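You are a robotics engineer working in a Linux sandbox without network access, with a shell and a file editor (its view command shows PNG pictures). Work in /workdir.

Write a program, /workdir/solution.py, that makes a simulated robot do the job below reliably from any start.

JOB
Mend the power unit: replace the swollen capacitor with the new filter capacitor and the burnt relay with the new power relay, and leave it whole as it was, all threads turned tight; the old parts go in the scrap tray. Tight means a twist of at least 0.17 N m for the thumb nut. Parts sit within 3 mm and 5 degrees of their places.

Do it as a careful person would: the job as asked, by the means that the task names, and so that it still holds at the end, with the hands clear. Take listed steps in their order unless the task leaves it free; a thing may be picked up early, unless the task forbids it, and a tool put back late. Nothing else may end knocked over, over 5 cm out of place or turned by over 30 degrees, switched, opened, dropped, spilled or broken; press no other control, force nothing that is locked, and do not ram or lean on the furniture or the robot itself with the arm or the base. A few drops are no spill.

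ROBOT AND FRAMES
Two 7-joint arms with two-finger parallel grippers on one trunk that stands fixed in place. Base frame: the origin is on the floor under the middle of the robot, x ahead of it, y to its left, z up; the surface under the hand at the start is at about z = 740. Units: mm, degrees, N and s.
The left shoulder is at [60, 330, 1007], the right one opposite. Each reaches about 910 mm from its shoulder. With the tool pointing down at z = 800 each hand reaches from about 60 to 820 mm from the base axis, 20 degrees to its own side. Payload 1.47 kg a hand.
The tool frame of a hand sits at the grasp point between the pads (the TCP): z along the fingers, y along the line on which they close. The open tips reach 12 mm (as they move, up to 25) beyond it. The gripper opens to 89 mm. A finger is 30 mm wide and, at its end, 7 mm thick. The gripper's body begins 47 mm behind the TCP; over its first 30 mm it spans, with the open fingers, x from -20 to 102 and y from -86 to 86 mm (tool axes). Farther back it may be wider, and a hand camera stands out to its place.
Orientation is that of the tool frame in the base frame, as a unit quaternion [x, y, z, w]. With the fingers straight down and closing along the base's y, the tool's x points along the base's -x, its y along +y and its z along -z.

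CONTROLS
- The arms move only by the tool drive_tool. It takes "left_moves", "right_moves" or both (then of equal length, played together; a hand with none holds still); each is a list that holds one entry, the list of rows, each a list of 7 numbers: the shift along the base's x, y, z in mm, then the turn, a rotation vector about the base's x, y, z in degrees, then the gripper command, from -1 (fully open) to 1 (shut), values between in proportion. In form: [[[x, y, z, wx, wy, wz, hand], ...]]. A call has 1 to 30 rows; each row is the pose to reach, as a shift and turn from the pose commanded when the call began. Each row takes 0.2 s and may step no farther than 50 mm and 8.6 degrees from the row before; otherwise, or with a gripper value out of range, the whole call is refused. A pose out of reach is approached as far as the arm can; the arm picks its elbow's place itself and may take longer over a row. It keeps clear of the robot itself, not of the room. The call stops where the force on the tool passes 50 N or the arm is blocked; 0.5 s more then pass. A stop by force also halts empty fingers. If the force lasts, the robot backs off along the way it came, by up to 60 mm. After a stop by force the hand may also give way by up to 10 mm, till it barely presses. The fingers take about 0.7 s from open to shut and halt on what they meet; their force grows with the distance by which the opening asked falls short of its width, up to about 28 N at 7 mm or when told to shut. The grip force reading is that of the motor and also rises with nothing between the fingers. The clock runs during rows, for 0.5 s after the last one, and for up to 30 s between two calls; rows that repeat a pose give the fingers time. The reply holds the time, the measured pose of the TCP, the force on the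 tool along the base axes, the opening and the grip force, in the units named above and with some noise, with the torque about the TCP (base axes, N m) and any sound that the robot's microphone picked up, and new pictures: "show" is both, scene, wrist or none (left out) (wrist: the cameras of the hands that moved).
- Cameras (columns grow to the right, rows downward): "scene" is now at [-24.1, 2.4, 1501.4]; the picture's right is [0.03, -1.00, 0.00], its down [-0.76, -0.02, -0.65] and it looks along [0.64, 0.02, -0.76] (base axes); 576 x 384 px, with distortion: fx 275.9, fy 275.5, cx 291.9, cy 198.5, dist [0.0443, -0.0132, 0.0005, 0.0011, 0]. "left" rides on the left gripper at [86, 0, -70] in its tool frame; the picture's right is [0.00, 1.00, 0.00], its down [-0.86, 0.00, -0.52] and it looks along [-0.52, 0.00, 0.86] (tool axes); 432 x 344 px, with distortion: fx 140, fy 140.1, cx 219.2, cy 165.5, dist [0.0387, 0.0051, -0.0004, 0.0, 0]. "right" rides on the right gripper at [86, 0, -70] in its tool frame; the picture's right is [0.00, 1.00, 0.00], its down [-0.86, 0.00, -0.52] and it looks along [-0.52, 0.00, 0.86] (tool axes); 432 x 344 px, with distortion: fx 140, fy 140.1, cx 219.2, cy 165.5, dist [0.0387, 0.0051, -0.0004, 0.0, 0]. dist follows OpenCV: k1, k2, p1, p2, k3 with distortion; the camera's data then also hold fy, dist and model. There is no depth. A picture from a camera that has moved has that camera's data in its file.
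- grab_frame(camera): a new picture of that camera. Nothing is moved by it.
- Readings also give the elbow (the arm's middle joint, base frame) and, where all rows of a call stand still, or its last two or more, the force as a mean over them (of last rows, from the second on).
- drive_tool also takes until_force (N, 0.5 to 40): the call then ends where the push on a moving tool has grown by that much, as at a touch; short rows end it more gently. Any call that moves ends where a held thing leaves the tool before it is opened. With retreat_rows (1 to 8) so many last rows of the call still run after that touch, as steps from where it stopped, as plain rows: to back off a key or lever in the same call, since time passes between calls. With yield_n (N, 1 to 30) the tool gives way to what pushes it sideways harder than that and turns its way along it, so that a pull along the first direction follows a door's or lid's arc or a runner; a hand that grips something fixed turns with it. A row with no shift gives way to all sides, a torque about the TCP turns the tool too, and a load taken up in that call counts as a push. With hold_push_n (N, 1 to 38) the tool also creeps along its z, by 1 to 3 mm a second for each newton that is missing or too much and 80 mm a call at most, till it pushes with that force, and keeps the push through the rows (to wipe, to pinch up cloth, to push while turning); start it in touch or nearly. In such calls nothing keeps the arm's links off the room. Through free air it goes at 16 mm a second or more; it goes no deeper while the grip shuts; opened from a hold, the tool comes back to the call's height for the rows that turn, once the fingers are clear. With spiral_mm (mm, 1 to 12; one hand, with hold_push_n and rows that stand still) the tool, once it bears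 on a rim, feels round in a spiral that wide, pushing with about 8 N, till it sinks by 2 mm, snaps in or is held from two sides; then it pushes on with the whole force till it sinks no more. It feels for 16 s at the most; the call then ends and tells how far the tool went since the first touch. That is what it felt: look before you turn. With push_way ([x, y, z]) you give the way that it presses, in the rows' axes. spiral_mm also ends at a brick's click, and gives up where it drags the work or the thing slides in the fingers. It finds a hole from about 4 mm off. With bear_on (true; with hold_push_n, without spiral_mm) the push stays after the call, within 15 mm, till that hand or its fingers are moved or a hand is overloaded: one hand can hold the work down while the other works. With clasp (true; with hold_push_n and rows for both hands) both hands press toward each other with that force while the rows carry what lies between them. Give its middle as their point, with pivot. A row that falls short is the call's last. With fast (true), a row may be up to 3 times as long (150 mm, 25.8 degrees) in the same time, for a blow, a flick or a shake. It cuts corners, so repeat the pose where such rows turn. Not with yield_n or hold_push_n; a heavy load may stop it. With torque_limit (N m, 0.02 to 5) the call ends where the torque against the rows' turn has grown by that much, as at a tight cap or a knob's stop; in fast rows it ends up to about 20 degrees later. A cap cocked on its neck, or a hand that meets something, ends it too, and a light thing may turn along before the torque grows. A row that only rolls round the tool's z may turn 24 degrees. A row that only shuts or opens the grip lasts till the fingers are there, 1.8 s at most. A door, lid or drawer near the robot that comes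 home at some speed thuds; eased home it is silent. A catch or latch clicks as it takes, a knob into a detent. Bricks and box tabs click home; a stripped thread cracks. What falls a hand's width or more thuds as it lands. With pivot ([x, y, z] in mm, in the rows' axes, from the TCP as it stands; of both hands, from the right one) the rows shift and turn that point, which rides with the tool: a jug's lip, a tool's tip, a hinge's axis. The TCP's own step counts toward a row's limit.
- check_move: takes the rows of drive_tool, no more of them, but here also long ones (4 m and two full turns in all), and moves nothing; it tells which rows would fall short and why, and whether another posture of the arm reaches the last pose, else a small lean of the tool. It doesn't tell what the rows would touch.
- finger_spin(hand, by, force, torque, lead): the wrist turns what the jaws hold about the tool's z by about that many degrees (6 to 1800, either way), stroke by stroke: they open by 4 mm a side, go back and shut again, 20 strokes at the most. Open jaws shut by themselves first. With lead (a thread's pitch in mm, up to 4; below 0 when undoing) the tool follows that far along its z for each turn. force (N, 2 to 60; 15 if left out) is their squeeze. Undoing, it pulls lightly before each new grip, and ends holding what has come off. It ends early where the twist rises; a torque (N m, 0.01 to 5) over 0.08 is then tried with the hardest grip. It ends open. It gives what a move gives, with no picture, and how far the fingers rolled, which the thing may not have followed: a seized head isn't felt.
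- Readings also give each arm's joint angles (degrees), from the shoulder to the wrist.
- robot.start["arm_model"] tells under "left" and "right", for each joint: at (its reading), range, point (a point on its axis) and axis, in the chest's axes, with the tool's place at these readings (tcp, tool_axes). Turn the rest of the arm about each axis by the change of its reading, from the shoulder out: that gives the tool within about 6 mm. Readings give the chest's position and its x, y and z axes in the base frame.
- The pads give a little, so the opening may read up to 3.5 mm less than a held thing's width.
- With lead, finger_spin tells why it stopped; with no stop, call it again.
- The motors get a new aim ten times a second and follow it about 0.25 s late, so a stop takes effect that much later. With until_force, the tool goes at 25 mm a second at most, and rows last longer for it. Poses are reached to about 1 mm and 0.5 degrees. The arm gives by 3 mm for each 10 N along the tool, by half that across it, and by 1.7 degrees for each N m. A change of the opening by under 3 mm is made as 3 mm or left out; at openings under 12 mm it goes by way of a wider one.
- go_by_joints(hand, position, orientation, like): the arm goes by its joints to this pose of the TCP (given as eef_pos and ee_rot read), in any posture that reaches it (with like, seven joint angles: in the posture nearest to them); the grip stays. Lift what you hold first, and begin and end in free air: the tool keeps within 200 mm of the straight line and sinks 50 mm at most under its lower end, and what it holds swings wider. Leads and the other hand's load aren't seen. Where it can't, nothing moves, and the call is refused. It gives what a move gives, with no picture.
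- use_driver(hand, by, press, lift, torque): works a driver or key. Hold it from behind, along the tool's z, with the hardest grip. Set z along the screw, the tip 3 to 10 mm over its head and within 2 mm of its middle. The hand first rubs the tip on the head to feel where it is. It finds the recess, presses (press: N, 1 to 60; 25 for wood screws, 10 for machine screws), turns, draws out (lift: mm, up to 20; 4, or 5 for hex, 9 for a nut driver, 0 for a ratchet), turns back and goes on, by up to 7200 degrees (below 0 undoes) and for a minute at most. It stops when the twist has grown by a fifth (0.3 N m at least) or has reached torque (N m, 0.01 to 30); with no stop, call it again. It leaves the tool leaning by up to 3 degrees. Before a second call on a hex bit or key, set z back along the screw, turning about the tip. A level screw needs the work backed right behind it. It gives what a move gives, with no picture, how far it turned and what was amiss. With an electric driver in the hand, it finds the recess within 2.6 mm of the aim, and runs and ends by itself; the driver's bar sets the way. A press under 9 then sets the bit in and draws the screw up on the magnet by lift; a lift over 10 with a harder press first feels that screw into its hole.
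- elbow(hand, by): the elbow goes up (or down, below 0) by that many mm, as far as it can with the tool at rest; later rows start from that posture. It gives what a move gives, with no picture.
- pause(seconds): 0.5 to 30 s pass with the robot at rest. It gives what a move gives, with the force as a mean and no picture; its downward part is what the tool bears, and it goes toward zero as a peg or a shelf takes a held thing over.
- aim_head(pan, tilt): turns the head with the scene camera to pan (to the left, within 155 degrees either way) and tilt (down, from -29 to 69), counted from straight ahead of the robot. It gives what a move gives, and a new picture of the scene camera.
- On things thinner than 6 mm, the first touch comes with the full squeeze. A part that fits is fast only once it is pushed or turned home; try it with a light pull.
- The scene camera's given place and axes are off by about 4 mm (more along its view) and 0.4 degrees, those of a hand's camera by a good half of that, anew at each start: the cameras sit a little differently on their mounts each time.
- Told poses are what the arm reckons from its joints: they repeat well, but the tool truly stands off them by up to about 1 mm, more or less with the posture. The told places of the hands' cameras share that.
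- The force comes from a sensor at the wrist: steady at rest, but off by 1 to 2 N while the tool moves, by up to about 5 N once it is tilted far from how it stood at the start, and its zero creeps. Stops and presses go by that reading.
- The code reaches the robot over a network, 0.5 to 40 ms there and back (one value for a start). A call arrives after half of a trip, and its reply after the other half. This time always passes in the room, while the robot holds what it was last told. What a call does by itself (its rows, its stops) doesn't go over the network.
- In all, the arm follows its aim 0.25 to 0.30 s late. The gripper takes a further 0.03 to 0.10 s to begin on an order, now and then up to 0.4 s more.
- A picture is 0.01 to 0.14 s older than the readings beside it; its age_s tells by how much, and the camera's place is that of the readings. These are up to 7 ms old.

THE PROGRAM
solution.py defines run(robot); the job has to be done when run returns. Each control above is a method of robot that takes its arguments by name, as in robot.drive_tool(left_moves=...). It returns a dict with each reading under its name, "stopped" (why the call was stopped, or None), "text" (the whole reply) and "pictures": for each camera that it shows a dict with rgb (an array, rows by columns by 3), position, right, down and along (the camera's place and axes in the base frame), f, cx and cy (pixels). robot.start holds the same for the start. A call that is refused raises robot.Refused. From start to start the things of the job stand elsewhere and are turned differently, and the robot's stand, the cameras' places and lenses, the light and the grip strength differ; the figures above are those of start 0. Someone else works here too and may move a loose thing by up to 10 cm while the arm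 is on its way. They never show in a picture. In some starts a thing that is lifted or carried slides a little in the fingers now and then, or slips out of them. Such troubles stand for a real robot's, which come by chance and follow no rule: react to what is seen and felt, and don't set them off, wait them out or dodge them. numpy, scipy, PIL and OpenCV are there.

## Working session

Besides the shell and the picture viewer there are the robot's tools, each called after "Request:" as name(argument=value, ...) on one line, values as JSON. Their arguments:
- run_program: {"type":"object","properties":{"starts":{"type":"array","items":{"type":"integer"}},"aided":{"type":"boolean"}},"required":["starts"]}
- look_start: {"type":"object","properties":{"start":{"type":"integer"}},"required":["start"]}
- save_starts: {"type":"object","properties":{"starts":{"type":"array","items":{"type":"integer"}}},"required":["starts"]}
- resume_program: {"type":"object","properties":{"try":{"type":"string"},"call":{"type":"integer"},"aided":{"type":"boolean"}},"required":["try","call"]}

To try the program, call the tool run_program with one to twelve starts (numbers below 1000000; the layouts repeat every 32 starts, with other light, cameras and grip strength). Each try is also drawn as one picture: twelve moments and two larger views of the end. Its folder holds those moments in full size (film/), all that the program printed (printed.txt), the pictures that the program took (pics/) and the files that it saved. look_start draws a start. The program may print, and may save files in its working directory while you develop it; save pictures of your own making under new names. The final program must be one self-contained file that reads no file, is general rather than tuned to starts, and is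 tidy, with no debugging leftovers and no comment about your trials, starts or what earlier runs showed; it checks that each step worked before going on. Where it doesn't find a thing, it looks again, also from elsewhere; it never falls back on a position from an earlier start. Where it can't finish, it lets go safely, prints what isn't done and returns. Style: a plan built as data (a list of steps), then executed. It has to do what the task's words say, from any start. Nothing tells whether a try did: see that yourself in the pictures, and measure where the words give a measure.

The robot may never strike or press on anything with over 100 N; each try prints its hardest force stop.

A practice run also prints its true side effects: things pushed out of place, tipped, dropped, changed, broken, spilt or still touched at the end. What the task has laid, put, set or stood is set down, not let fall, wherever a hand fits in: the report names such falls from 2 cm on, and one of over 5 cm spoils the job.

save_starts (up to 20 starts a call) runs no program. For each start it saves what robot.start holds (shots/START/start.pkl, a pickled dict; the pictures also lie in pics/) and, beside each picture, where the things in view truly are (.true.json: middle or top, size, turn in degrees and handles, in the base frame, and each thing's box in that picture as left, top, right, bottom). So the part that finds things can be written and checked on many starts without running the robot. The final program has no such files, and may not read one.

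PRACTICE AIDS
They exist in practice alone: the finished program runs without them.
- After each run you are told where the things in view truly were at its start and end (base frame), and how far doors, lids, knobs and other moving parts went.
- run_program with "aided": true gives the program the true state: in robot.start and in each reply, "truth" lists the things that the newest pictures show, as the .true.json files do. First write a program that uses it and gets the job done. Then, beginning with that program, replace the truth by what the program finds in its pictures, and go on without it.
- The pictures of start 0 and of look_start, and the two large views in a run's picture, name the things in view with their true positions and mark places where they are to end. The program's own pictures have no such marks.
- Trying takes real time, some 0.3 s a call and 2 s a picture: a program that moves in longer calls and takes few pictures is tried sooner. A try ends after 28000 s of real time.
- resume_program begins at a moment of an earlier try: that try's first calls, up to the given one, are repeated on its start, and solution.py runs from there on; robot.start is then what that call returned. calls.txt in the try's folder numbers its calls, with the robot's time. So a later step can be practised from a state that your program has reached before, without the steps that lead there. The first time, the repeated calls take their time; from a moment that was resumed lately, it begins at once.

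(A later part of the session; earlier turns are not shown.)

```bash
cd /workdir; cat dev/src/10_base.py dev/src/20_chain.py
```

```text
"""Mend the power unit: swap its capacitor and its relay, then close it up again.

The right hand opens the unit, pulls the old parts and plugs in the new ones.
The new parts lie on their sides, so the left hand lifts each one by its pin end
and offers it to the right hand, which takes it by the head.

Lengths are in mm, angles in degrees, forces in N; poses are 4 x 4 matrices.
"""
import copy
import itertools
from collections import namedtuple

import cv2
import numpy as np
from scipy.spatial.transform import Rotation as Rot

TABLE = 740.0


class Failed(Exception):
    """A step that can't be finished."""


class Slipped(Exception):
    """An attempt that went wrong in a way that a fresh attempt may mend."""


# ---------------------------------------------------------------- poses

def shift(x=0.0, y=0.0, z=0.0):
    pose = np.eye(4)
    pose[:3, 3] = x, y, z
    return pose


def turn(x=0.0, y=0.0, z=0.0):
    pose = np.eye(4)
    pose[:3, :3] = cv2.Rodrigues(np.radians([x, y, z]))[0]
    return pose


def inv(pose):
    return np.linalg.inv(pose)


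def carry(pose, points):
    return np.asarray(points, float) @ pose[:3, :3].T + pose[:3, 3]


def rotvec(pose):
    return Rot.from_matrix(pose[:3, :3]).as_rotvec(degrees=True)


def heading(vector):
    return float(np.degrees(np.arctan2(vector[1], vector[0])))


def wrap(angle, period=360.0):
    return (angle + period / 2) % period - period / 2


def unit_vector(vector):
    vector = np.asarray(vector, float)
    return vector / np.maximum(np.linalg.norm(vector, axis=-1, keepdims=True), 1e-9)


def flat(x, y, z=TABLE, yaw=0.0):
    """The pose of a level thing."""
    return shift(x, y, z) @ turn(z=yaw)


FINGERS_DOWN = turn(y=180)


def over(x, y, z, yaw=0.0):
    """A tool pose with the fingers down; at yaw 0 the camera is on the robot's side."""
    return flat(x, y, z, yaw) @ FINGERS_DOWN


def raised(pose, by):
    return shift(z=by) @ pose


def at_height(pose, z):
    return raised(pose, z - pose[2, 3])


def apart(first, second):
    return float(np.linalg.norm((first - second)[:3, 3]))


def aligning(start, end):
    """The least turn that takes one direction into another."""
    axis = np.cross(start, end)
    return turn(*unit_vector(axis) * np.degrees(np.arctan2(np.linalg.norm(axis), np.dot(start, end))))


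UP = np.array([0.0, 0.0, 1.0])
LEVEL = np.eye(4)
Box = namedtuple("Box", "pose half")


def box(pose, x, y, z):
    """The box that spans these ranges in the frame of the pose."""
    low, high = np.array([x, y, z], float).T
    return Box(pose @ shift(*(low + high) / 2), (high - low) / 2)


def distance_to(boxes, points):
    """The signed distance from each point to the nearest of the boxes."""
    nearest = np.full(points.shape[:-1], 1e4)
    for pose, half in boxes:
        beyond = np.abs((points - pose[:3, 3]) @ pose[:3, :3]) - half
        gap = np.linalg.norm(np.maximum(beyond, 0), axis=-1) + np.minimum(beyond.max(-1), 0)
        nearest = np.minimum(nearest, gap)
    return nearest


# ---------------------------------------------------------------- arm geometry

OPEN = 89.0
FINGER_HALF = 15.0


def tip_reach(width):
    """How far the fingertips stand beyond the TCP at this opening."""
    return float(np.interp(width, [0, 22, 36, 45, 60, 75, 89], [24.6, 25.4, 24.7, 23.7, 21.1, 17.2, 12.3]))


def hand_balls(width):
    """Balls (x, y, z, radius) in the tool frame that cover the fingers, the body and the camera."""
    tip, half = tip_reach(width), width / 2
    balls = [(0, 0, -140, 48), (-36, 0, -100, 27), (86, 0, -70, 26), (50, 0, -100, 24)]
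    for side in (-1, 1):
        balls += [(x, side * (half + 4), tip - back, 4.5) for x in (-11, 0, 11) for back in (4.5, 12, 20, 28, 36)]
        balls += [(x, side * (half + 8), tip - back, 5.5) for x in (-5, 5) for back in (19, 28, 36)]
        balls += [(0, side * (half + 10), tip - 46, 14), (0, side * (half + 24), tip - 63, 19),
                  (0, side * 24, -80, 33), (0, side * 20, -112, 38)]
    return np.array(balls, float)


class Chain:
    """The joints of one arm. Its methods take many postures at once, one to a row."""

    def __init__(self, start, side):
        model = start["arm_model"][side]
        chest = np.eye(4)
        chest[:3, :3], chest[:3, 3] = np.array(start["chest axes"]).T, start["chest position"]
        self.zero = np.array(model["at"])
        self.low, self.high = np.array(model["range"]).T
        self.points = carry(chest, model["point"])
        self.axes = unit_vector(model["axis"]) @ chest[:3, :3].T
        self.tool = np.eye(4)
        self.tool[:3, :3] = Rot.from_matrix(np.array(model["tool_axes"]).T).as_matrix()
        self.tool[:3, 3] = model["tcp"]
        self.tool = chest @ self.tool
        self.cross = np.array([np.cross(np.eye(3), axis) for axis in self.axes])

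    def forward(self, postures):
        """The tool poses, and the points and axes of the joints."""
        angles = np.radians(np.atleast_2d(postures) - self.zero)[..., None, None]
        turns = np.eye(3) + np.sin(angles) * self.cross + (1 - np.cos(angles)) * (self.cross @ self.cross)
        links = np.tile(np.eye(4), turns.shape[:2] + (1, 1))
        links[..., :3, :3] = turns
        links[..., :3, 3] = self.points - np.einsum("njab,jb->nja", turns, self.points)
        for joint in range(1, 7):
            links[:, joint] = links[:, joint - 1] @ links[:, joint]
        points = np.einsum("njab,jb->nja", links[..., :3, :3], self.points) + links[..., :3, 3]
        axes = np.einsum("njab,jb->nja", links[..., :3, :3], self.axes)
        return links[:, 6] @ self.tool, points, axes

    def _toward(self, postures, pose, damping):
        """The least change of the joints that leads toward the pose, and how far off the tool is."""
        tools, points, axes = self.forward(postures)
        lever = 200.0
        jacobian = np.concatenate([np.cross(axes, tools[:, None, :3, 3] - points), lever * axes], -1)
        off = np.c_[pose[..., :3, 3] - tools[:, :3, 3],
                    lever * Rot.from_matrix(pose[..., :3, :3] @ tools[:, :3, :3].transpose(0, 2, 1)).as_rotvec()]
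        normal = jacobian.transpose(0, 2, 1) @ jacobian + damping ** 2 * np.eye(6)
        change = (jacobian @ np.linalg.solve(normal, off[..., None]))[..., 0]
        return np.degrees(change), np.linalg.norm(off, axis=1)

    def postures(self, pose, near):
        """A spread of postures that reach the pose, with the elbow above the wrist's line."""
        bearing = heading(pose[:3, 3] - self.points[0]) * np.sign(self.axes[0, 2])
        found = np.array([near] + [[bearing - 0.6 * swivel, 35, swivel, 90, wrist, 70, near[6]]
                                   for swivel in range(-120, 121, 15) for wrist in (-70, 0, 70)], float)
        for _ in range(28):
            change, off = self._toward(found, pose, 8.0)
            found += change * np.minimum(1, 25 / (np.abs(change).max(1, keepdims=True) + 1e-9))
        found = wrap(found)
        return found[(off < 0.5) & (self.play(found) > 3)]

    def follow(self, postures, poses):
        """The postures that the controller passes while the tool moves through these poses."""
        postures, path = np.atleast_2d(postures).astype(float), []
        for pose in poses:
            for _ in range(2):
                change, off = self._toward(postures, pose, 2.0)
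                postures = postures + np.clip(change, -15, 15)
            path.append(np.where(off[:, None] < 3, postures, self.high))
        return np.stack(path, 1)

    def play(self, postures):
        """How far the joint nearest to its end is from that end."""
        return np.minimum(postures - self.low, self.high - postures).min(-1)

    def balls(self, postures, hand):
        """The middles and radii of balls that cover the arm, followed by the given balls of the hand."""
        tools, points, axes = self.forward(postures)
        shoulder, elbow, wrist, flange = points[:, 0], points[:, 3], points[:, 5], points[:, 6]
        forearm = axes[:, 4] * np.sign(np.sum(axes[:, 4] * (wrist - elbow), 1, keepdims=True))
        links = [((shoulder + elbow) / 2, 68), (elbow - 20 * axes[:, 3], 55), (elbow + 68 * axes[:, 3], 58),
                 (wrist - 325 * forearm + 30 * axes[:, 3], 55), (wrist - 220 * forearm, 55),
                 (wrist - 140 * forearm, 52), (wrist - 25 * forearm + 50 * axes[:, 5], 48),
                 (wrist - 25 * forearm - 50 * axes[:, 5], 48), (flange - 110 * tools[:, :3, 2], 55),
                 (flange - 40 * tools[:, :3, 2], 50)]
        held = hand[:, :3] @ tools[:, :3, :3].transpose(0, 2, 1) + tools[:, None, :3, 3]
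        middles = np.concatenate([np.stack([middle for middle, _ in links], 1), held], 1)
        return middles, np.r_[[radius for _, radius in links], hand[:, 3]]


def poses_between(first, last, step=15.0, angle=6.0):
    """Poses along the straight way from one pose to another, without the first."""
    way, spin = last[:3, 3] - first[:3, 3], rotvec(last @ inv(first))
    count = max(1, int(np.ceil(max(np.linalg.norm(way) / step, np.linalg.norm(spin) / angle) - 1e-6)))
    poses = []
    for share in np.arange(1, count + 1) / count:
        pose = turn(*spin * share) @ first
        pose[:3, 3] = first[:3, 3] + way * share
        poses.append(pose)
    return poses
```

```bash
cd /workdir; cat dev/src/30_arm.py
```

```text
# ---------------------------------------------------------------- moving an arm

# Low things that aren't looked for, such as the spares holder, count as a layer on the table.
LOW_CLUTTER, CLUTTER = 10.0, 18.0


class Arm:
    """One arm: its latest readings, and moves that keep it clear of the room."""

    LINK_MARGIN = 18.0

    def __init__(self, rig, side):
        self.rig, self.side = rig, side
        self.chain = Chain(rig.reply, side)
        self.aim = self.pose
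        self.command = -1.0
        self.held = None
        self.mounts = []

    def _reading(self, name):
        return self.rig.reply[f"{self.side}_{name}"]

    @property
    def pose(self):
        pose = shift(*self._reading("eef_pos"))
        pose[:3, :3] = Rot.from_quat(self._reading("ee_rot")).as_matrix()
        return pose

    @property
    def joints(self):
        return np.array(self._reading("joint angles"))

    @property
    def width(self):
        return self._reading("width")

    @property
    def force(self):
        return np.array(self.rig.reply.get(f"{self.side}_mean force", self._reading("force")))

    @property
    def torque(self):
        return np.array(self._reading("ft_torque"))

    @property
    def other(self):
        return self.rig.left if self.side == "right" else self.rig.right

    @property
    def parked(self):
        return apart(self.aim, self.rig.home(self)) < 1

    def view_of(self, picture):
        """The view of a picture just taken. Pictures with the open, empty hand also tell how the camera sits."""
        if self.width > OPEN - 3 and len(self.mounts) < 6:
            self.mounts.append(find_mount(picture, self.width))
        mounts, shares = map(np.array, zip(*self.mounts))
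        return View(picture, self.pose, self.width, np.average(mounts, 0, (shares + 0.01) ** 8)).without_hand()

    def look(self):
        self.rest(1)
        return self.view_of(self.rig.robot.grab_frame(camera=self.side)["pictures"][self.side])

    def move(self, *goals, step=30.0, hold=0, **options):
        """Go straight from pose to pose. Tells why the move was stopped, or None."""
        poses = [pose for a, b in zip((self.aim,) + goals, goals) for pose in poses_between(a, b, step, 7.5)]
        while poses:
            now, poses = poses[:24], poses[24:]
            rows = [[*(pose - self.aim)[:3, 3], *rotvec(pose @ inv(self.aim)), self.command] for pose in now]
            rows += rows[-1:] * (0 if poses else hold)
            stopped = self.rig.call("drive_tool", **{self.side + "_moves": [np.array(rows).tolist()]}, **options)
            if stopped and "row's line" in stopped:
                way = (now[-1] - self.aim)[:3, 3]
                share = np.clip((self.pose - self.aim)[:3, 3] @ way / max(way @ way, 1e-9), 0, 1)
                self.aim = shift(*way * share) @ self.aim
            elif stopped or any("out of reach" in key for key in self.rig.reply):
                self.aim = self.pose
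                stopped = stopped or "out of reach"
            else:
                self.aim = at_height(now[-1], self.pose[2, 3]) if "hold_push_n" in options else now[-1]
            if stopped:
                return stopped
        return None

    def go(self, goal, step=30.0, hold=0):
        """A straight move through free air."""
        self._check(self.move(goal, step=step, hold=hold))

    def _check(self, stopped):
        self.rig.check_holds()
        if stopped:
            raise Slipped(f"the {self.side} hand was stopped: {stopped}")

    def feel(self, goal, force=4.0, step=5.0):
        """Go toward a pose till something is touched. Tells how many mm of the way were left."""
        stopped = self.move(goal, step=step, until_force=force)
        self._check(stopped and "force on the tool changed" not in stopped and stopped)
        return float(np.linalg.norm((goal - self.pose)[:3, 3])) if stopped else 0.0

    def rest(self, rows=3):
        """Stand still for a moment, which gives the force as a mean."""
        self.move(self.aim, hold=rows - 1)

    def steady_force(self):
        self.rest()
        return self.force

    def open(self, width=OPEN):
        self.command = float(np.clip(1 - 2 * width / OPEN, -1, 1))
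        for rows in (1, 3):
            if abs(self.width - width) > 2.5:
                self.rest(rows)
        if self.held:
            self.held.seen, self.held.holder, self.held = self.held.pose, None, None

    def shut(self):
        self.command = 1.0
        self.move(self.aim)
        self.rest(2)
        return self.width

    def hold(self, piece, pose=None, purpose="use"):
        """Note that the piece, at this pose, is now in this hand, where the fingers have centred it."""
        piece.up = piece.tipped(self.pose) if purpose == "tip" else piece.top if pose is None else UP
        middle = piece.bounds[0].pose
        grip = inv(self.pose) @ (piece.pose if pose is None else pose) @ middle
        grip = aligning(grip[:3, :3] @ piece.face_toward(grip[1, :3]), (0, 1, 0)) @ grip
        grip[1, 3] = 0
        piece.grip, piece.holder, piece.purpose, self.held = grip @ inv(middle), self, purpose, piece
        piece.fitted, piece.fell, piece.close_views = False, False, []

    def grips(self, piece):
        return -4.5 < self.width - piece.width < 4

    def spin(self, **options):
        stopped = self.rig.call("finger_spin", hand=self.side, **options)
        self.aim = self.pose
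        self.command = 1.0 if self._reading("gripper_force") > 8 else 1 - 2 * self.width / OPEN
        return stopped or ""

    def balls(self, width=None):
        """Balls in the tool frame that cover the hand and what it holds."""
        balls = hand_balls(self.width if width is None else width)
        if not self.held:
            return balls
        pose, half = self.held.bounds[0]
        filling = itertools.product(*(np.linspace(6 - reach, reach - 6, int(reach / 9) + 1) for reach in half))
        points = np.vstack([carry(pose, list(filling)), [(0, y, 6 - self.held.pins) for y in (-5, 5)]])
        return np.vstack([balls, np.c_[carry(self.held.grip, points), np.full(len(points), 7)]])

    def hand_gap(self, poses, boxes, width=None):
        """How far the hand stays from the boxes at these tool poses."""
        balls = self.balls(width)
        return (distance_to(boxes, np.array([carry(pose, balls[:, :3]) for pose in poses])) - balls[:, 3]).min()

    def above(self, pose):
        """The lowest pose straight above this one in which the hand and its load are clear of the things."""
        boxes, poses = self.rig.obstacles(floor=LOW_CLUTTER), [raised(pose, up) for up in range(0, 120, 4)]
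        return next((each for each in poses if self.hand_gap([each], boxes) > 8), poses[-1])

    def clearance(self, postures, boxes, width=None, shun_other=False):
        """How far each posture stays from the boxes; the links count as padded by their margin."""
        hand = self.balls(width)
        middles, radii = self.chain.balls(postures.reshape(-1, 7), hand)
        radii = radii + self.LINK_MARGIN * (np.arange(len(radii)) < len(radii) - len(hand))
        gaps = distance_to(boxes, middles) - radii
        if shun_other:
            others, sizes = self.other.chain.balls(self.other.joints, self.other.balls())
            others, sizes = others[0, sizes > 5.8], sizes[sizes > 5.8]
            between = np.linalg.norm(middles[:, :, None] - others, axis=-1) - sizes
            gaps = np.minimum(gaps, between.min(-1) - radii - 8)
        return gaps.min(-1).reshape(postures.shape[:-1])

    def _merits(self, firsts, poses, width, boxes=()):
        """How well each posture for the first pose suits straight moves through the others."""
        way = [pose for a, b in zip(poses, poses[1:]) for pose in poses_between(a, b, 25, 10)]
        paths = self.chain.follow(firsts, [poses[0]] + way)
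        gap = self.clearance(paths, [*self.rig.room(), *boxes], width, self.other.parked).min(1)
        play = self.chain.play(paths).min(1)
        merit = (np.minimum(gap, 30) + np.minimum(play, 25) + 0.6 * np.minimum(np.abs(paths[..., 5]).min(1), 25)
                 + 0.6 * np.minimum(paths[..., 3].min(1), 45) - 0.25 * np.abs(firsts[:, 2])
                 - 0.08 * np.abs(firsts[:, 4]) - 0.02 * np.abs(firsts - self.joints).sum(1))
        return np.where((gap > 0) & (play > 7) & (paths[..., 3].min(1) > 18), merit, -np.inf)

    def postures_for(self, poses, width=None, boxes=()):
        """Postures for the first pose from which the others can be reached in straight moves, best first."""
        firsts = self.chain.postures(poses[0], self.joints)
        merits = self._merits(firsts, poses, width, boxes) if len(firsts) else np.zeros(0)
        order = np.argsort(-merits)[:np.isfinite(merits).sum()]
        return firsts[order], merits[order]

    def reaches(self, *poses, width=None, boxes=()):
        return len(self.postures_for(poses, width, boxes)[0]) > 0

    def _free(self, paths, boxes):
        """Which paths of postures keep away from the boxes and the other arm, as far as their ends allow."""
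        gaps = self.clearance(paths, boxes, shun_other=True)
        along = np.linspace(0, 1, paths.shape[1])
        needed = np.minimum(gaps[:, :1] - 2 + 15 * along, gaps[:, -1:] - 2 + 15 * (1 - along))
        return (gaps >= np.minimum(needed, 5 if self.held else 12)).all(1) & (gaps[:, -1] > -8)

    def _route(self, goal, boxes):
        """Postures that lead to the goal posture without coming near anything, or None."""
        start, steps = self.joints, np.linspace(0, 1, 14)[:, None]
        for spread in (0, 8, 16, 28, 40):
            vias = (start + goal) / 2 + spread * self.rig.random.normal(size=(60 if spread else 1, 7))
            vias = vias[self.chain.play(vias) > 3]
            if not len(vias):
                continue
            paths = np.concatenate([start + steps * (vias - start)[:, None],
                                    vias[:, None] + steps * (goal - vias)[:, None]], 1)
            free = self._free(paths, boxes)
            if free.any():
                detours = np.linalg.norm(vias - (start + goal) / 2, axis=1)
                return [vias[free][detours[free].argmin()], goal] if spread else [goal]
        return None

    def _kept_low(self, poses, boxes):
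        """Bend a way so that the load stays low and far from the table's edges, where a fall does least harm."""
        stations = np.clip(np.arange(-4, len(poses) + 4), 0, len(poses) - 1)
        poses, balls = np.array(poses)[stations], self.balls()
        middles = (poses @ self.held.grip @ self.held.bounds[0].pose)[:, :3, 3]
        course = np.linspace(middles[0], middles[-1], stations[-1] + 1)[stations]
        across = unit_vector(np.cross(UP, course[-1] - course[0] + (0, 1e-3, 0)))
        offsets = np.array([14 * out * across + 10 * up * UP for out in range(-11, 12) for up in range(-7, 11)])
        steps = np.linalg.norm(offsets[:, None] - offsets, axis=-1)
        steps, home = np.where(steps < 18, np.hypot(steps, 12), np.inf), np.abs(offsets).sum(1).argmin()
        total, came = np.where(np.arange(len(offsets)) == home, 0, np.inf), []
        for pose, middle, spots in zip(poses[1:], middles[1:], course[1:, None] + offsets):
            inland = np.maximum(self.rig.inland(spots), 20)
            options = total + steps * (np.maximum(spots[:, 2] - TABLE, 1) * (1 + (140 / inland) ** 2))[:, None]
            came.append(options.argmin(1))
            total = options.min(1)
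            live = np.isfinite(total) & (spots[:, 2] > TABLE)
            gaps = distance_to(boxes, carry(pose, balls[:, :3]) + (spots[live] - middle)[:, None]) - balls[:, 3]
            total[live] += 300 * np.maximum(12 - gaps.min(1), 0) ** 2
            total[~live] = np.inf
        nodes = [home]
        for before in reversed(came):
            nodes.insert(0, before[nodes[0]])
        bends = offsets[nodes]
        bends[1:-1] = (bends[:-2] + 2 * bends[1:-1] + bends[2:]) / 4
        poses[:, :3, 3] += course + bends - middles
        return list(poses)

    def _low_route(self, goal, boxes):
        """Postures that lead to the goal posture while the load stays low, or None."""
        postures = np.linspace(self.joints, goal, 25)
        poses = np.array(self._kept_low(self.chain.forward(postures)[0], boxes))
        postures = self.chain.follow(np.pad(postures, ((4, 4), (0, 0)), "edge"), [poses] * 4)[:, -1]
        for stride in (4, 2):
            route = postures[::stride]
            path = np.vstack([np.linspace(a, b, 4) for a, b in zip(route, route[1:])])
            if self.chain.play(route[1:]).min() > 3 and self._free(path[None], boxes)[0]:
                return list(route[1:])
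        return None

    def travel(self, pose, then=(), width=None):
        """Go to a pose in free air, in a posture that also suits the straight moves to follow."""
        poses = [pose, *then]
        boxes = self.rig.room() + self.rig.obstacles(floor=LOW_CLUTTER if self.held else CLUTTER)
        for _ in range(3):
            goals, merits = self.postures_for(poses, width)
            way = [self.aim] + poses_between(self.aim, pose, 15, 6)
            is_bent = self.held and len(way) > 2
            way = self._kept_low(way, boxes) if is_bent else way
            path = self.chain.follow(self.joints, way)
            if (self.chain.play(path).min() > 6 and self._free(path, boxes)[0]
                    and self._merits(path[:, -1], poses, width)[0] > max(merits, default=-1e3) - (40 if self.held else 14)):
                return self._check(self.move(*way[1:]) if is_bent else self.move(pose, step=40))
            routes = itertools.chain((self._low_route(goal, boxes) for goal in goals[:5] if self.held),
                                     (self._route(goal, boxes) for goal in goals[:8]))
            route = next(filter(None, routes), None)
            if route and self._follow(route, pose):
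                return None
        raise Slipped(f"the {self.side} arm has no free way to {np.round(pose[:3, 3])}")

    def _follow(self, route, end):
        """Go through the postures of a route in short legs. Tells whether the robot took them all."""
        for target in route:
            start = self.joints
            legs = int(np.ceil(np.max(np.abs(target - start) / [25, 20, 30, 25, 60, 40, 120]) + 1e-6))
            for leg in range(1, legs + 1):
                posture = start + (target - start) * leg / legs
                pose = end if leg == legs and target is route[-1] else self.chain.forward(posture)[0][0]
                try:
                    stopped = self.rig.call("go_by_joints", hand=self.side, position=pose[:3, 3].tolist(),
                                            orientation=Rot.from_matrix(pose[:3, :3]).as_quat().tolist(),
                                            like=posture.tolist())
                except self.rig.robot.Refused:
                    return False
                self.aim = self.pose if stopped else pose
                self._check(stopped)
        return True
```

```bash
cd /workdir; cat dev/src/22_shapes.py dev/src/25_view.py
```

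```text
# ---------------------------------------------------------------- shapes

class Shape:
    """What a camera sees of a thing.

    edges: rows of (point, direction, normal of one face, normal of the other face, way to the redder side).
    spots: rows of (point, normal times area), each with the name of its colour.
    solids: boxes that hide what lies behind them.
    """

    def __init__(self, edges, spots, colours, solids=()):
        self.edges, self.spots = np.reshape(edges, (-1, 5, 3)), np.reshape(spots, (-1, 2, 3))
        self.colours, self.solids = np.array(colours, str), list(solids)

    def __add__(self, other):
        return Shape(np.vstack([self.edges, other.edges]), np.vstack([self.spots, other.spots]),
                     np.r_[self.colours, other.colours], self.solids + other.solids)

    def placed(self, pose):
        edges, spots = self.edges @ pose[:3, :3].T, self.spots @ pose[:3, :3].T
        edges[:, 0] += pose[:3, 3]
        spots[:, 0] += pose[:3, 3]
        return Shape(edges, spots, self.colours, [Box(pose @ place, half) for place, half in self.solids])

    def edges_only(self):
        return Shape(self.edges, [], [])

    @property
    def middle(self):
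        return self.edges[:, 0].mean(0)


NOTHING = Shape([], [], [])
# Whether a colour is redder (1) or bluer (-1) than what usually lies beside it.
WARMTH = {"blue": -1, "slate": -1, "orange": 1, "red": 1, "yellow": 1, "brass": 1, "cream": 1, "silver": 1}


def rectangle(x, y):
    return np.array([[x[0], y[0]], [x[1], y[0]], [x[1], y[1]], [x[0], y[1]]], float)


def square(half):
    return rectangle((-half, half), (-half, half))


def circle(radius, count=36):
    angles = np.linspace(0, 2 * np.pi, count, endpoint=False)
    return radius * np.c_[np.cos(angles), np.sin(angles)]


def shares(length, step):
    count = max(1, round(length / step))
    return (np.arange(count) + 0.5) / count


def line(start, end, normal, other=(0, 0, 0), step=2.5, warm=(0, 0, 0)):
    """An edge between faces with these normals; with one normal, a border painted on that face."""
    start, way = np.array(start, float), np.subtract(end, start)
    return Shape([[start + share * way, unit_vector(way), normal, other, warm]
                  for share in shares(np.linalg.norm(way), step)], [], [])


def face(outline, z, colour, up=1.0, step=2.5):
    """The spots of a level face."""
    low, size = outline.min(0), np.ptp(outline, axis=0)
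    grid = [low + size * (a, b) for a in shares(size[0], step) for b in shares(size[1], step)]
    spots = [[(*point, z), (0, 0, up * size.prod() / len(grid))] for point in grid
             if colour and cv2.pointPolygonTest(outline.astype(np.float32), tuple(point), False) > 0]
    return Shape([], spots, [colour] * len(spots))


def patch(outline, z, colour, step=2.5):
    """A level patch of colour with its border."""
    borders = (line((*a, z), (*b, z), UP, step=step, warm=WARMTH.get(colour, 0) * np.cross(UP, (*b - a, 0)))
               for a, b in zip(outline, np.roll(outline, -1, 0)))
    return sum(borders, face(outline, z, colour, step=1.5 * step))


def prism(outline, z, side=None, top=None, bottom=None, step=2.5, rims=(0, 1)):
    """An upright solid with these colours; rims tells which of the lower and the upper rim show as edges."""
    shape = face(outline, z[1], top, 1.0, 1.5 * step) + face(outline, z[0], bottom, -1.0, 1.5 * step)
    ends, cold = np.roll(outline, -1, 0), -WARMTH.get(side, 0)
    normals = unit_vector(np.c_[(ends - outline)[:, ::-1] * (1, -1), np.zeros(len(ends))])
    for a, b, normal, before in zip(outline, ends, normals, np.roll(normals, 1, 0)):
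        shape += line((*a, z[0]), (*a, z[1]), normal, before, step, cold * (normal + before))
        for rim in rims:
            lid = (2 * rim - 1) * UP
            shape += line((*a, z[rim]), (*b, z[rim]), normal, lid, step, cold * (normal + lid))
        wide, high = np.linalg.norm(b - a), z[1] - z[0]
        grid = [(*(a + (b - a) * s), z[0] + high * t) for s in shares(wide, 2 * step) for t in shares(high, 2 * step)]
        if side:
            shape += Shape([], [[point, normal * wide * high / len(grid)] for point in grid], [side] * len(grid))
    return shape


def solid(x, y, z):
    return Shape([], [], [], [box(np.eye(4), x, y, z)])


def corners(of):
    signs = np.array([[x, y, z] for x in (-1, 1) for y in (-1, 1) for z in (-1, 1)])
    return carry(of.pose, signs * of.half)


def hidden(points, eye, boxes):
    """Which points lie behind one of the boxes."""
    behind = np.zeros(len(points), bool)
    for pose, half in boxes:
        start = (eye - pose[:3, 3]) @ pose[:3, :3]
        way = (points - eye) @ pose[:3, :3] + 1e-9
        cuts = np.stack([(0.6 - half - start) / way, (half - 0.6 - start) / way])
        behind |= np.maximum(cuts.min(0).max(1), 0) < np.minimum(cuts.max(0).min(1), 1)
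    return behind


# ---------------------------------------------------------------- pictures

NOMINAL_MOUNT = shift(86, 0, -70) @ turn(y=-31.12) @ turn(z=90)

# Hue (middle, half width), and the ranges of saturation and of brightness against the picture's highlights.
COLOURS = {
    "table": ((195, 30), (0.04, 0.24), (0.6, 9)),
    "slate": ((215, 14), (0.20, 0.60), (0.12, 0.85)),
    "blue": ((228, 12), (0.33, 9), (0.10, 9)),
    "orange": ((22, 14), (0.26, 9), (0.06, 9)),
    "red": ((0, 10), (0.45, 9), (0.22, 9)),
    "yellow": ((51, 11), (0.30, 9), (0.40, 9)),
    "brass": ((42, 12), (0.30, 9), (0.22, 9)),
    "brown": ((33, 22), (0.13, 0.68), (-9, 0.8)),
    "grey": ((0, 999), (-9, 0.2), (0.2, 0.78)),
    "silver": ((0, 999), (-9, 0.28), (0.25, 9)),
    "white": ((0, 999), (-9, 0.055), (0.85, 9)),
    "black": ((0, 999), (-9, 9), (-9, 0.28)),
}
# How much a match proves, for colours that the surroundings have as well.
PROOF = {"silver": 0.05, "black": 0.6}


def ramp(value, width):
    return np.clip(0.5 + value / width, 0, 1)


class View:
    """A hand camera's picture and the camera's pose (x right, y down, z along the view)."""

    def __init__(self, picture, tool, width, mount):
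        rgb = np.asarray(picture["rgb"], np.float32)
        body = rgb[-34:, 170:270].mean((0, 1))
        rgb = rgb * (body.mean() / body)
        self.rgb = rgb / np.percentile(rgb[:260].max(-1), 88)
        self.lens = np.array([[picture["f"], 0, picture["cx"] - 0.5],
                              [0, picture.get("fy", picture["f"]), picture["cy"] - 0.5], [0, 0, 1]])
        self.dist = np.array(picture.get("dist", np.zeros(5)), float)
        self.tool, self.width, self.pose = tool, width, tool @ mount
        self.eye = self.pose[:3, 3]
        self.hsv = cv2.cvtColor(cv2.GaussianBlur(self.rgb, (0, 0), 0.7), cv2.COLOR_RGB2HSV)
        self.clear = np.zeros(rgb.shape[:2], np.float32)
        self.clear[2:-2, 2:-2] = 1
        self.maps = {}

    def pixels(self, points):
        """Where points of the base frame show in the picture."""
        local = (np.asarray(points, float) - self.eye) @ self.pose[:3, :3]
        x, y = np.moveaxis(np.clip(local[..., :2] / np.maximum(local[..., 2:], 1e-3), -3, 3), -1, 0)
        k1, k2, p1, p2, k3 = self.dist
        r2 = x * x + y * y
        scale = 1 + np.minimum(r2, 4) * (k1 + np.minimum(r2, 4) * (k2 + k3 * np.minimum(r2, 4)))
        bent = np.stack([x * scale + 2 * p1 * x * y + p2 * (r2 + 2 * x * x),
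                         y * scale + p1 * (r2 + 2 * y * y) + 2 * p2 * x * y], -1)
        return bent * self.lens.diagonal()[:2] + self.lens[:2, 2]

    def on_level(self, pixels, z):
        """The points at height z that show at these pixels."""
        pixels = np.asarray(pixels, float)
        straight = cv2.undistortPoints(pixels.reshape(-1, 1, 2), self.lens, self.dist).reshape(pixels.shape)
        rays = np.concatenate([straight, np.ones_like(straight[..., :1])], -1) @ self.pose[:3, :3].T
        return self.eye + rays * (z - self.eye[2]) / np.minimum(rays[..., 2:], -1e-3)

    def without(self, hulls):
        """A copy in which whatever lies in line with each of these sets of corners counts as hidden."""
        view = copy.copy(self)
        view.clear, view.maps = self.clear.copy(), {}
        for points in hulls:
            hull = cv2.convexHull(np.round(self.pixels(points)).astype(np.int32))
            cv2.fillConvexPoly(view.clear, hull, 0)
            cv2.polylines(view.clear, [hull], True, 0, 2)
        return view

    def without_hand(self):
        tip, half = tip_reach(self.width), self.width / 2
        pad = [(0, 0), (7.5, 0), (12, 14), (0, 46), (15, 46)]
        link = [(2, 34), (20, 34), (2, 66), (86 - half, tip + 62)]
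        hulls = [[(x, side * (half + out), tip - back) for out, back in outline for x in (-FINGER_HALF, FINGER_HALF)]
                 for outline in (pad, link) for side in (-1, 1)]
        hulls.append([(x, y, -57) for x in (0, 53) for y in (-60, 60)])
        return self.without([carry(self.tool, hull) for hull in hulls])

    def colour(self, name):
        """For each pixel up to 1 where it has that colour, less than 0 where it hasn't, and 0 where it is hidden."""
        if name.startswith("not "):
            return 0.4 * self.clear - self.colour(name[4:])
        if name not in self.maps:
            (hue, hues), (pale, rich), (dim, bright) = COLOURS[name]
            h, s, v = np.moveaxis(self.hsv, -1, 0)
            match = (ramp(hues - np.abs(wrap(h - hue)), 6) * ramp(s - pale, 0.04 + 0.15 * max(pale, 0))
                     * ramp(rich - s, 0.08) * ramp(v - dim, 0.1) * ramp(bright - v, 0.12))
            self.maps[name] = (((0.6 + PROOF.get(name, 1)) * match - 0.6) * self.clear).astype(np.float32)
        return self.maps[name]

    def outlines(self):
        """A map of twice the size that peaks on edges, faint or strong, and tells which way they run."""
        if "outlines" not in self.maps:
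            large = cv2.resize(self.rgb, None, fx=2, fy=2, interpolation=cv2.INTER_CUBIC)
            light = cv2.GaussianBlur(np.maximum(large, 0.01) ** 1.5, (0, 0), 1.0)
            dx, dy = (cv2.Sobel(light, -1, *order, scale=0.25) for order in ((1, 0), (0, 1)))
            xx, yy, xy = (dx * dx).sum(-1), (dy * dy).sum(-1), (dx * dy).sum(-1)
            around = cv2.GaussianBlur(xx + yy, (0, 0), 3.0) + 0.001 * light.mean(-1) ** (2 / 3)
            self.maps["outlines"] = np.dstack([xx - yy, 2 * xy]) / around[..., None]
        return self.maps["outlines"]

    @staticmethod
    def read(image, pixels, method=cv2.INTER_LINEAR):
        """The image's values at pixels given as a table of rows and columns."""
        return cv2.remap(image, pixels.astype(np.float32), None, method, borderMode=cv2.BORDER_CONSTANT)

    def shows(self, name, points):
        """The colour's agreement at points of the base frame, given as a table of rows and columns."""
        return self.read(self.colour(name), self.pixels(points))


# ---------------------------------------------------------------- fitting shapes to pictures

def nudged(pose, pivot, axes, nudges):
    """The pose after each row of nudges: a shift along the axes and a turn about them at the pivot."""
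    nudges, pivot, axes = np.atleast_2d(nudges), carry(pose, pivot), axes[:3, :3]
    turns = Rot.from_rotvec(nudges[:, 3:] @ axes.T, degrees=True).as_matrix()
    poses = np.tile(np.eye(4), (len(nudges), 1, 1))
    poses[:, :3, :3] = turns @ pose[:3, :3]
    poses[:, :3, 3] = pivot + nudges[:, :3] @ axes.T + turns @ (pose[:3, 3] - pivot)
    return poses


def likeness(shape, poses, views):
    """How well the shape's colours agree with the pictures at each pose, from -1 to 1."""
    poses = np.reshape(poses, (-1, 4, 4))
    turns = poses[:, :3, :3].transpose(0, 2, 1)
    points, normals = shape.spots[:, 0] @ turns + poses[:, None, :3, 3], shape.spots[:, 1] @ turns
    score, total = np.zeros(len(poses)), np.zeros(len(poses))
    for view in views:
        toward = view.eye - points
        areas = np.maximum(np.sum(normals * toward, -1), 0) / np.sum(toward * toward, -1) ** 1.5
        pixels = view.pixels(points)
        for name in np.unique(shape.colours):
            chosen = shape.colours == name
            score += np.sum(areas[:, chosen] * view.read(view.colour(name), pixels[:, chosen]), 1)
        total += np.sum(areas * (0.4 + 0.6 * view.read(view.clear, pixels)), 1)
    return score / max(total.max(), 1e-9)


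def seek(shape, pose, views, spread, axes=LEVEL, rounds=9, count=140):
    """Search round a pose for the one where the colours agree best. Gives it and its likeness."""
    random, spread = np.random.default_rng(1), np.array(spread, float)
    middle, reach = np.zeros(6), spread
    for _ in range(rounds):
        nudges = np.vstack([middle, middle + reach * random.normal(size=(count, 6))])
        far = np.sum((nudges / np.maximum(spread, 1e-9)) ** 2, 1)
        scores = likeness(shape, nudged(pose, shape.middle, axes, nudges), views) - 0.002 * far
        best = nudges[np.argsort(-scores)[:count // 12]]
        middle, reach = best[:count // 30].mean(0), 0.3 * reach + 0.8 * best.std(0)
    found = nudged(pose, shape.middle, axes, middle)[0]
    return found, likeness(shape, found, views)[0]


def edges_in_sight(shape, pose, view):
    """The shape's outlines, creases and painted borders that face the camera."""
    eye = carry(inv(pose), view.eye)
    points, _, first, second, _ = np.moveaxis(shape.edges, 1, 0)
    facing = np.array([np.sum(normal * unit_vector(eye - points), 1) for normal in (first, second)])
    crease = (np.sum(first * second, 1) < 0.7) & (facing.min(0) > 0.2)
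    return shape.edges[(((facing[0] > 0) ^ (facing[1] > 0)) | crease) & ~hidden(points, eye, shape.solids)]


def trace(shape, pose, views, spread, axes=LEVEL):
    """Search round a pose for the one whose edges the pictures show best. It must fit clearly better to lie far off.

    Colours play no part, as a glossy thing takes on those of its surroundings when seen from close by.
    """
    random, spread, sights = np.random.default_rng(1), np.array(spread, float), []
    for view in views:
        points, ways = np.moveaxis(edges_in_sight(shape, pose, view)[:, :2], 1, 0)
        x, y = (view.pixels(carry(pose, points + ways)) - view.pixels(carry(pose, points))).T
        lengths = np.hypot(x, y) + 1e-6
        sights.append((view, points, np.c_[y * y - x * x, -2 * x * y] / lengths[:, None] / lengths.sum()))
    nudges = random.normal(size=(1500, 6)) * random.uniform(0.1, 1.5, (1500, 1))
    for jitter in 0.25 * 0.65 ** np.arange(7):
        poses = nudged(pose, shape.middle, axes, nudges * spread)
        scores = -0.03 * np.sum(np.log1p((4 * nudges) ** 2) + 0.3 * nudges ** 2, 1)
        for view, points, weights in sights:
            pixels = view.pixels(points @ poses[:, :3, :3].transpose(0, 2, 1) + poses[:, None, :3, 3])
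            scores += np.einsum("nec,ec->n", view.read(view.outlines(), 2 * pixels + 0.5), weights)
        best = nudges[np.argsort(-scores)[:40]]
        one, other = best[random.integers(40, size=(2, 400))]
        nudges = np.vstack([best, np.repeat(best, 10, 0) + 0.5 * (one - other) * (jitter < 0.15)
                            + jitter * random.normal(size=(400, 6)) * random.uniform(size=(400, 1))])
    return poses[scores.argmax()]


# Blur spreads the bright side of an edge into the dark one, by up to so many pixels.
GLARE = 0.8


def edge_offsets(shape, pose, view, reach):
    """The shape's points on edges in sight, their normals in the picture, and where the picture has an edge."""
    edges = edges_in_sight(shape, pose, view)
    pixels = view.pixels(carry(pose, edges[:, 0]))
    shown = view.read(view.clear, pixels[None])[0] > 0.9 if len(edges) else []
    (points, ways, _, _, warm), pixels = np.moveaxis(edges[shown], 1, 0), pixels[shown]
    if not len(points):
        return points, pixels, np.zeros(0), np.zeros(0)
    along = unit_vector(view.pixels(carry(pose, points + 0.5 * ways)) - pixels)
    across = along[:, ::-1] * (1, -1)
    sense = np.sign(np.sum((view.pixels(carry(pose, points + 0.5 * unit_vector(warm))) - pixels) * across, 1))
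    steps = np.arange(-reach - 1, reach + 1.01, 0.5)
    scan = pixels[:, None] + steps[:, None] * across[:, None]
    profile = sum(view.read(view.rgb, scan + side * along[:, None], cv2.INTER_CUBIC) for side in (-1, 0, 1)) / 3
    profile = cv2.GaussianBlur(profile, (5, 1), 1.0, borderType=cv2.BORDER_REPLICATE)
    slope = np.linalg.norm(profile[:, 2:] - profile[:, :-2], axis=-1)
    warmth = (profile[..., 0] - profile[..., 2]) / (np.abs(profile[..., 0] + profile[..., 2]) + 0.08)
    before, here, after = slope[:, :-2], slope[:, 1:-1], slope[:, 2:]
    peaks = here * (here >= before) * (here > after)
    peaks *= ramp(sense[:, None] * (warmth[:, 4:] - warmth[:, :-4]) + 0.015, 0.06)
    rows, best = np.arange(len(points)), np.argmax(peaks * np.exp(-(steps[2:-2] / reach) ** 2), 1)
    bend = np.minimum(before + after - 2 * here, -1e-6)[rows, best]
    offsets = steps[2:-2][best] + np.clip(0.25 * (before - after)[rows, best] / bend, -0.25, 0.25)
    one, other = np.maximum([profile[rows, best].sum(1), profile[rows, best + 4].sum(1)], 0.01)
    offsets -= GLARE * (one - other) / (one + other)
    return points, across, offsets, peaks[rows, best] ** 2 / (peaks[rows, best] ** 2 + 0.04 ** 2)


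def snap(shape, pose, views, spread, axes=LEVEL, reaches=(3, 3, 2, 2, 1.5, 1.5, 1.5)):
    """Move a nearly right pose till the shape's edges lie on the pictures'. Gives it and the share that do."""
    nudge, share = np.zeros(6), 0.0
    prior = 1 / np.maximum(spread, 1e-3) ** 2
    for reach in reaches:
        poses = nudged(pose, shape.middle, axes, nudge + np.vstack([np.zeros(6), 0.01 * np.eye(6)]))
        rows = []
        for view in views:
            points, across, offsets, trust = edge_offsets(shape, poses[0], view, reach)
            pixels = view.pixels([carry(each, points) for each in poses])
            rows.append(np.c_[np.sum((pixels[1:] - pixels[0]) * across, -1).T / 0.01, offsets, trust])
        rows = np.vstack(rows)
        slopes, offsets, trust, step = rows[:, :6], rows[:, 6], rows[:, 7], np.zeros(6)
        for scale in (0.6 * reach, 0.35 * reach, 0.3 * reach):
            weights = trust / (1 + ((offsets - slopes @ step) / scale) ** 2) ** 2
            step = np.linalg.solve(slopes.T * weights @ slopes + np.diag(prior),
                                   slopes.T @ (weights * offsets) - prior * nudge)
        nudge += step
        share = np.sum(trust * (np.abs(offsets - slopes @ step) < 0.75)) / max(len(trust), 20)
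    return nudged(pose, shape.middle, axes, nudge)[0], share


def find_mount(picture, width):
    """How a hand's camera truly sits, from where its own fingers show in a picture."""
    view, pads = View(picture, np.eye(4), width, NOMINAL_MOUNT), pad_shape(width)
    rough, _ = seek(pads, np.eye(4), [view], (2, 2, 1, 0, 0, 0), NOMINAL_MOUNT)
    fine, share = snap(pads, rough, [view], (3, 3, 4, 0, 0, 0), NOMINAL_MOUNT, (4, 3, 3, 2, 2, 1.5, 1.5))
    return inv(fine) @ NOMINAL_MOUNT, share


def grid(x, y, z, step):
    """A table of level points that covers these ranges."""
    return np.stack(np.broadcast_arrays(np.arange(*x, step)[:, None], np.arange(*y, step), z), -1)


def find_table(views):
    """The ranges of x and y that the table's top covers, or None."""
    points = grid((150, 1100), (-700, 900), TABLE, 5)
    top = np.max([view.shows("table", points) for view in views], 0) > 0.3
    _, labels, sizes, _ = cv2.connectedComponentsWithStats(cv2.morphologyEx(
        top.astype(np.uint8), cv2.MORPH_OPEN, np.ones((5, 5))))
    if len(sizes) < 2 or sizes[1:, cv2.CC_STAT_AREA].max() < 3000:
        return None
    x, y, _ = points[labels == 1 + sizes[1:, cv2.CC_STAT_AREA].argmax()].T
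    return tuple(np.percentile(x, [0.3, 99.7])), tuple(np.percentile(y, [0.3, 99.7]))


def search(thing, rests, views, x, y, level):
    """Look for a thing that rests within these ranges. Gives the few poses where its colours agree best."""
    shape, step, tried, found = thing.shape, thing.size / 5, [], []
    for rest in rests:
        anchor = carry(rest, shape.spots[shape.colours == thing.colour, 0].mean(0))
        cells = grid(x, y, level + anchor[2], step)
        if not cells.size:
            break
        cells = cells[np.max([view.shows(thing.colour, cells) for view in views], 0) > 0.05]
        turned = np.array([turn(z=yaw) @ shift(*-anchor) @ rest for yaw in thing.yaws])
        tried += [shift(*cell) @ turned for cell in cells[::1 + len(cells) // 300]]
    if not tried:
        return found
    tried = np.concatenate(tried)
    scores = likeness(shape, tried, views)
    while len(found) < 6 and scores.max() > 0:
        pose = tried[scores.argmax()]
        found.append(seek(shape, pose, views, (0.6 * step, 0.6 * step, 0, 0, 0, 9), rounds=6, count=90)[0])
        alike = np.einsum("nab,ab->n", tried[:, :3, :3], pose[:3, :3]) > 2.4
        scores[alike & (np.linalg.norm((tried - pose)[:, :3, 3], axis=1) < thing.size)] = -1
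    return found
```

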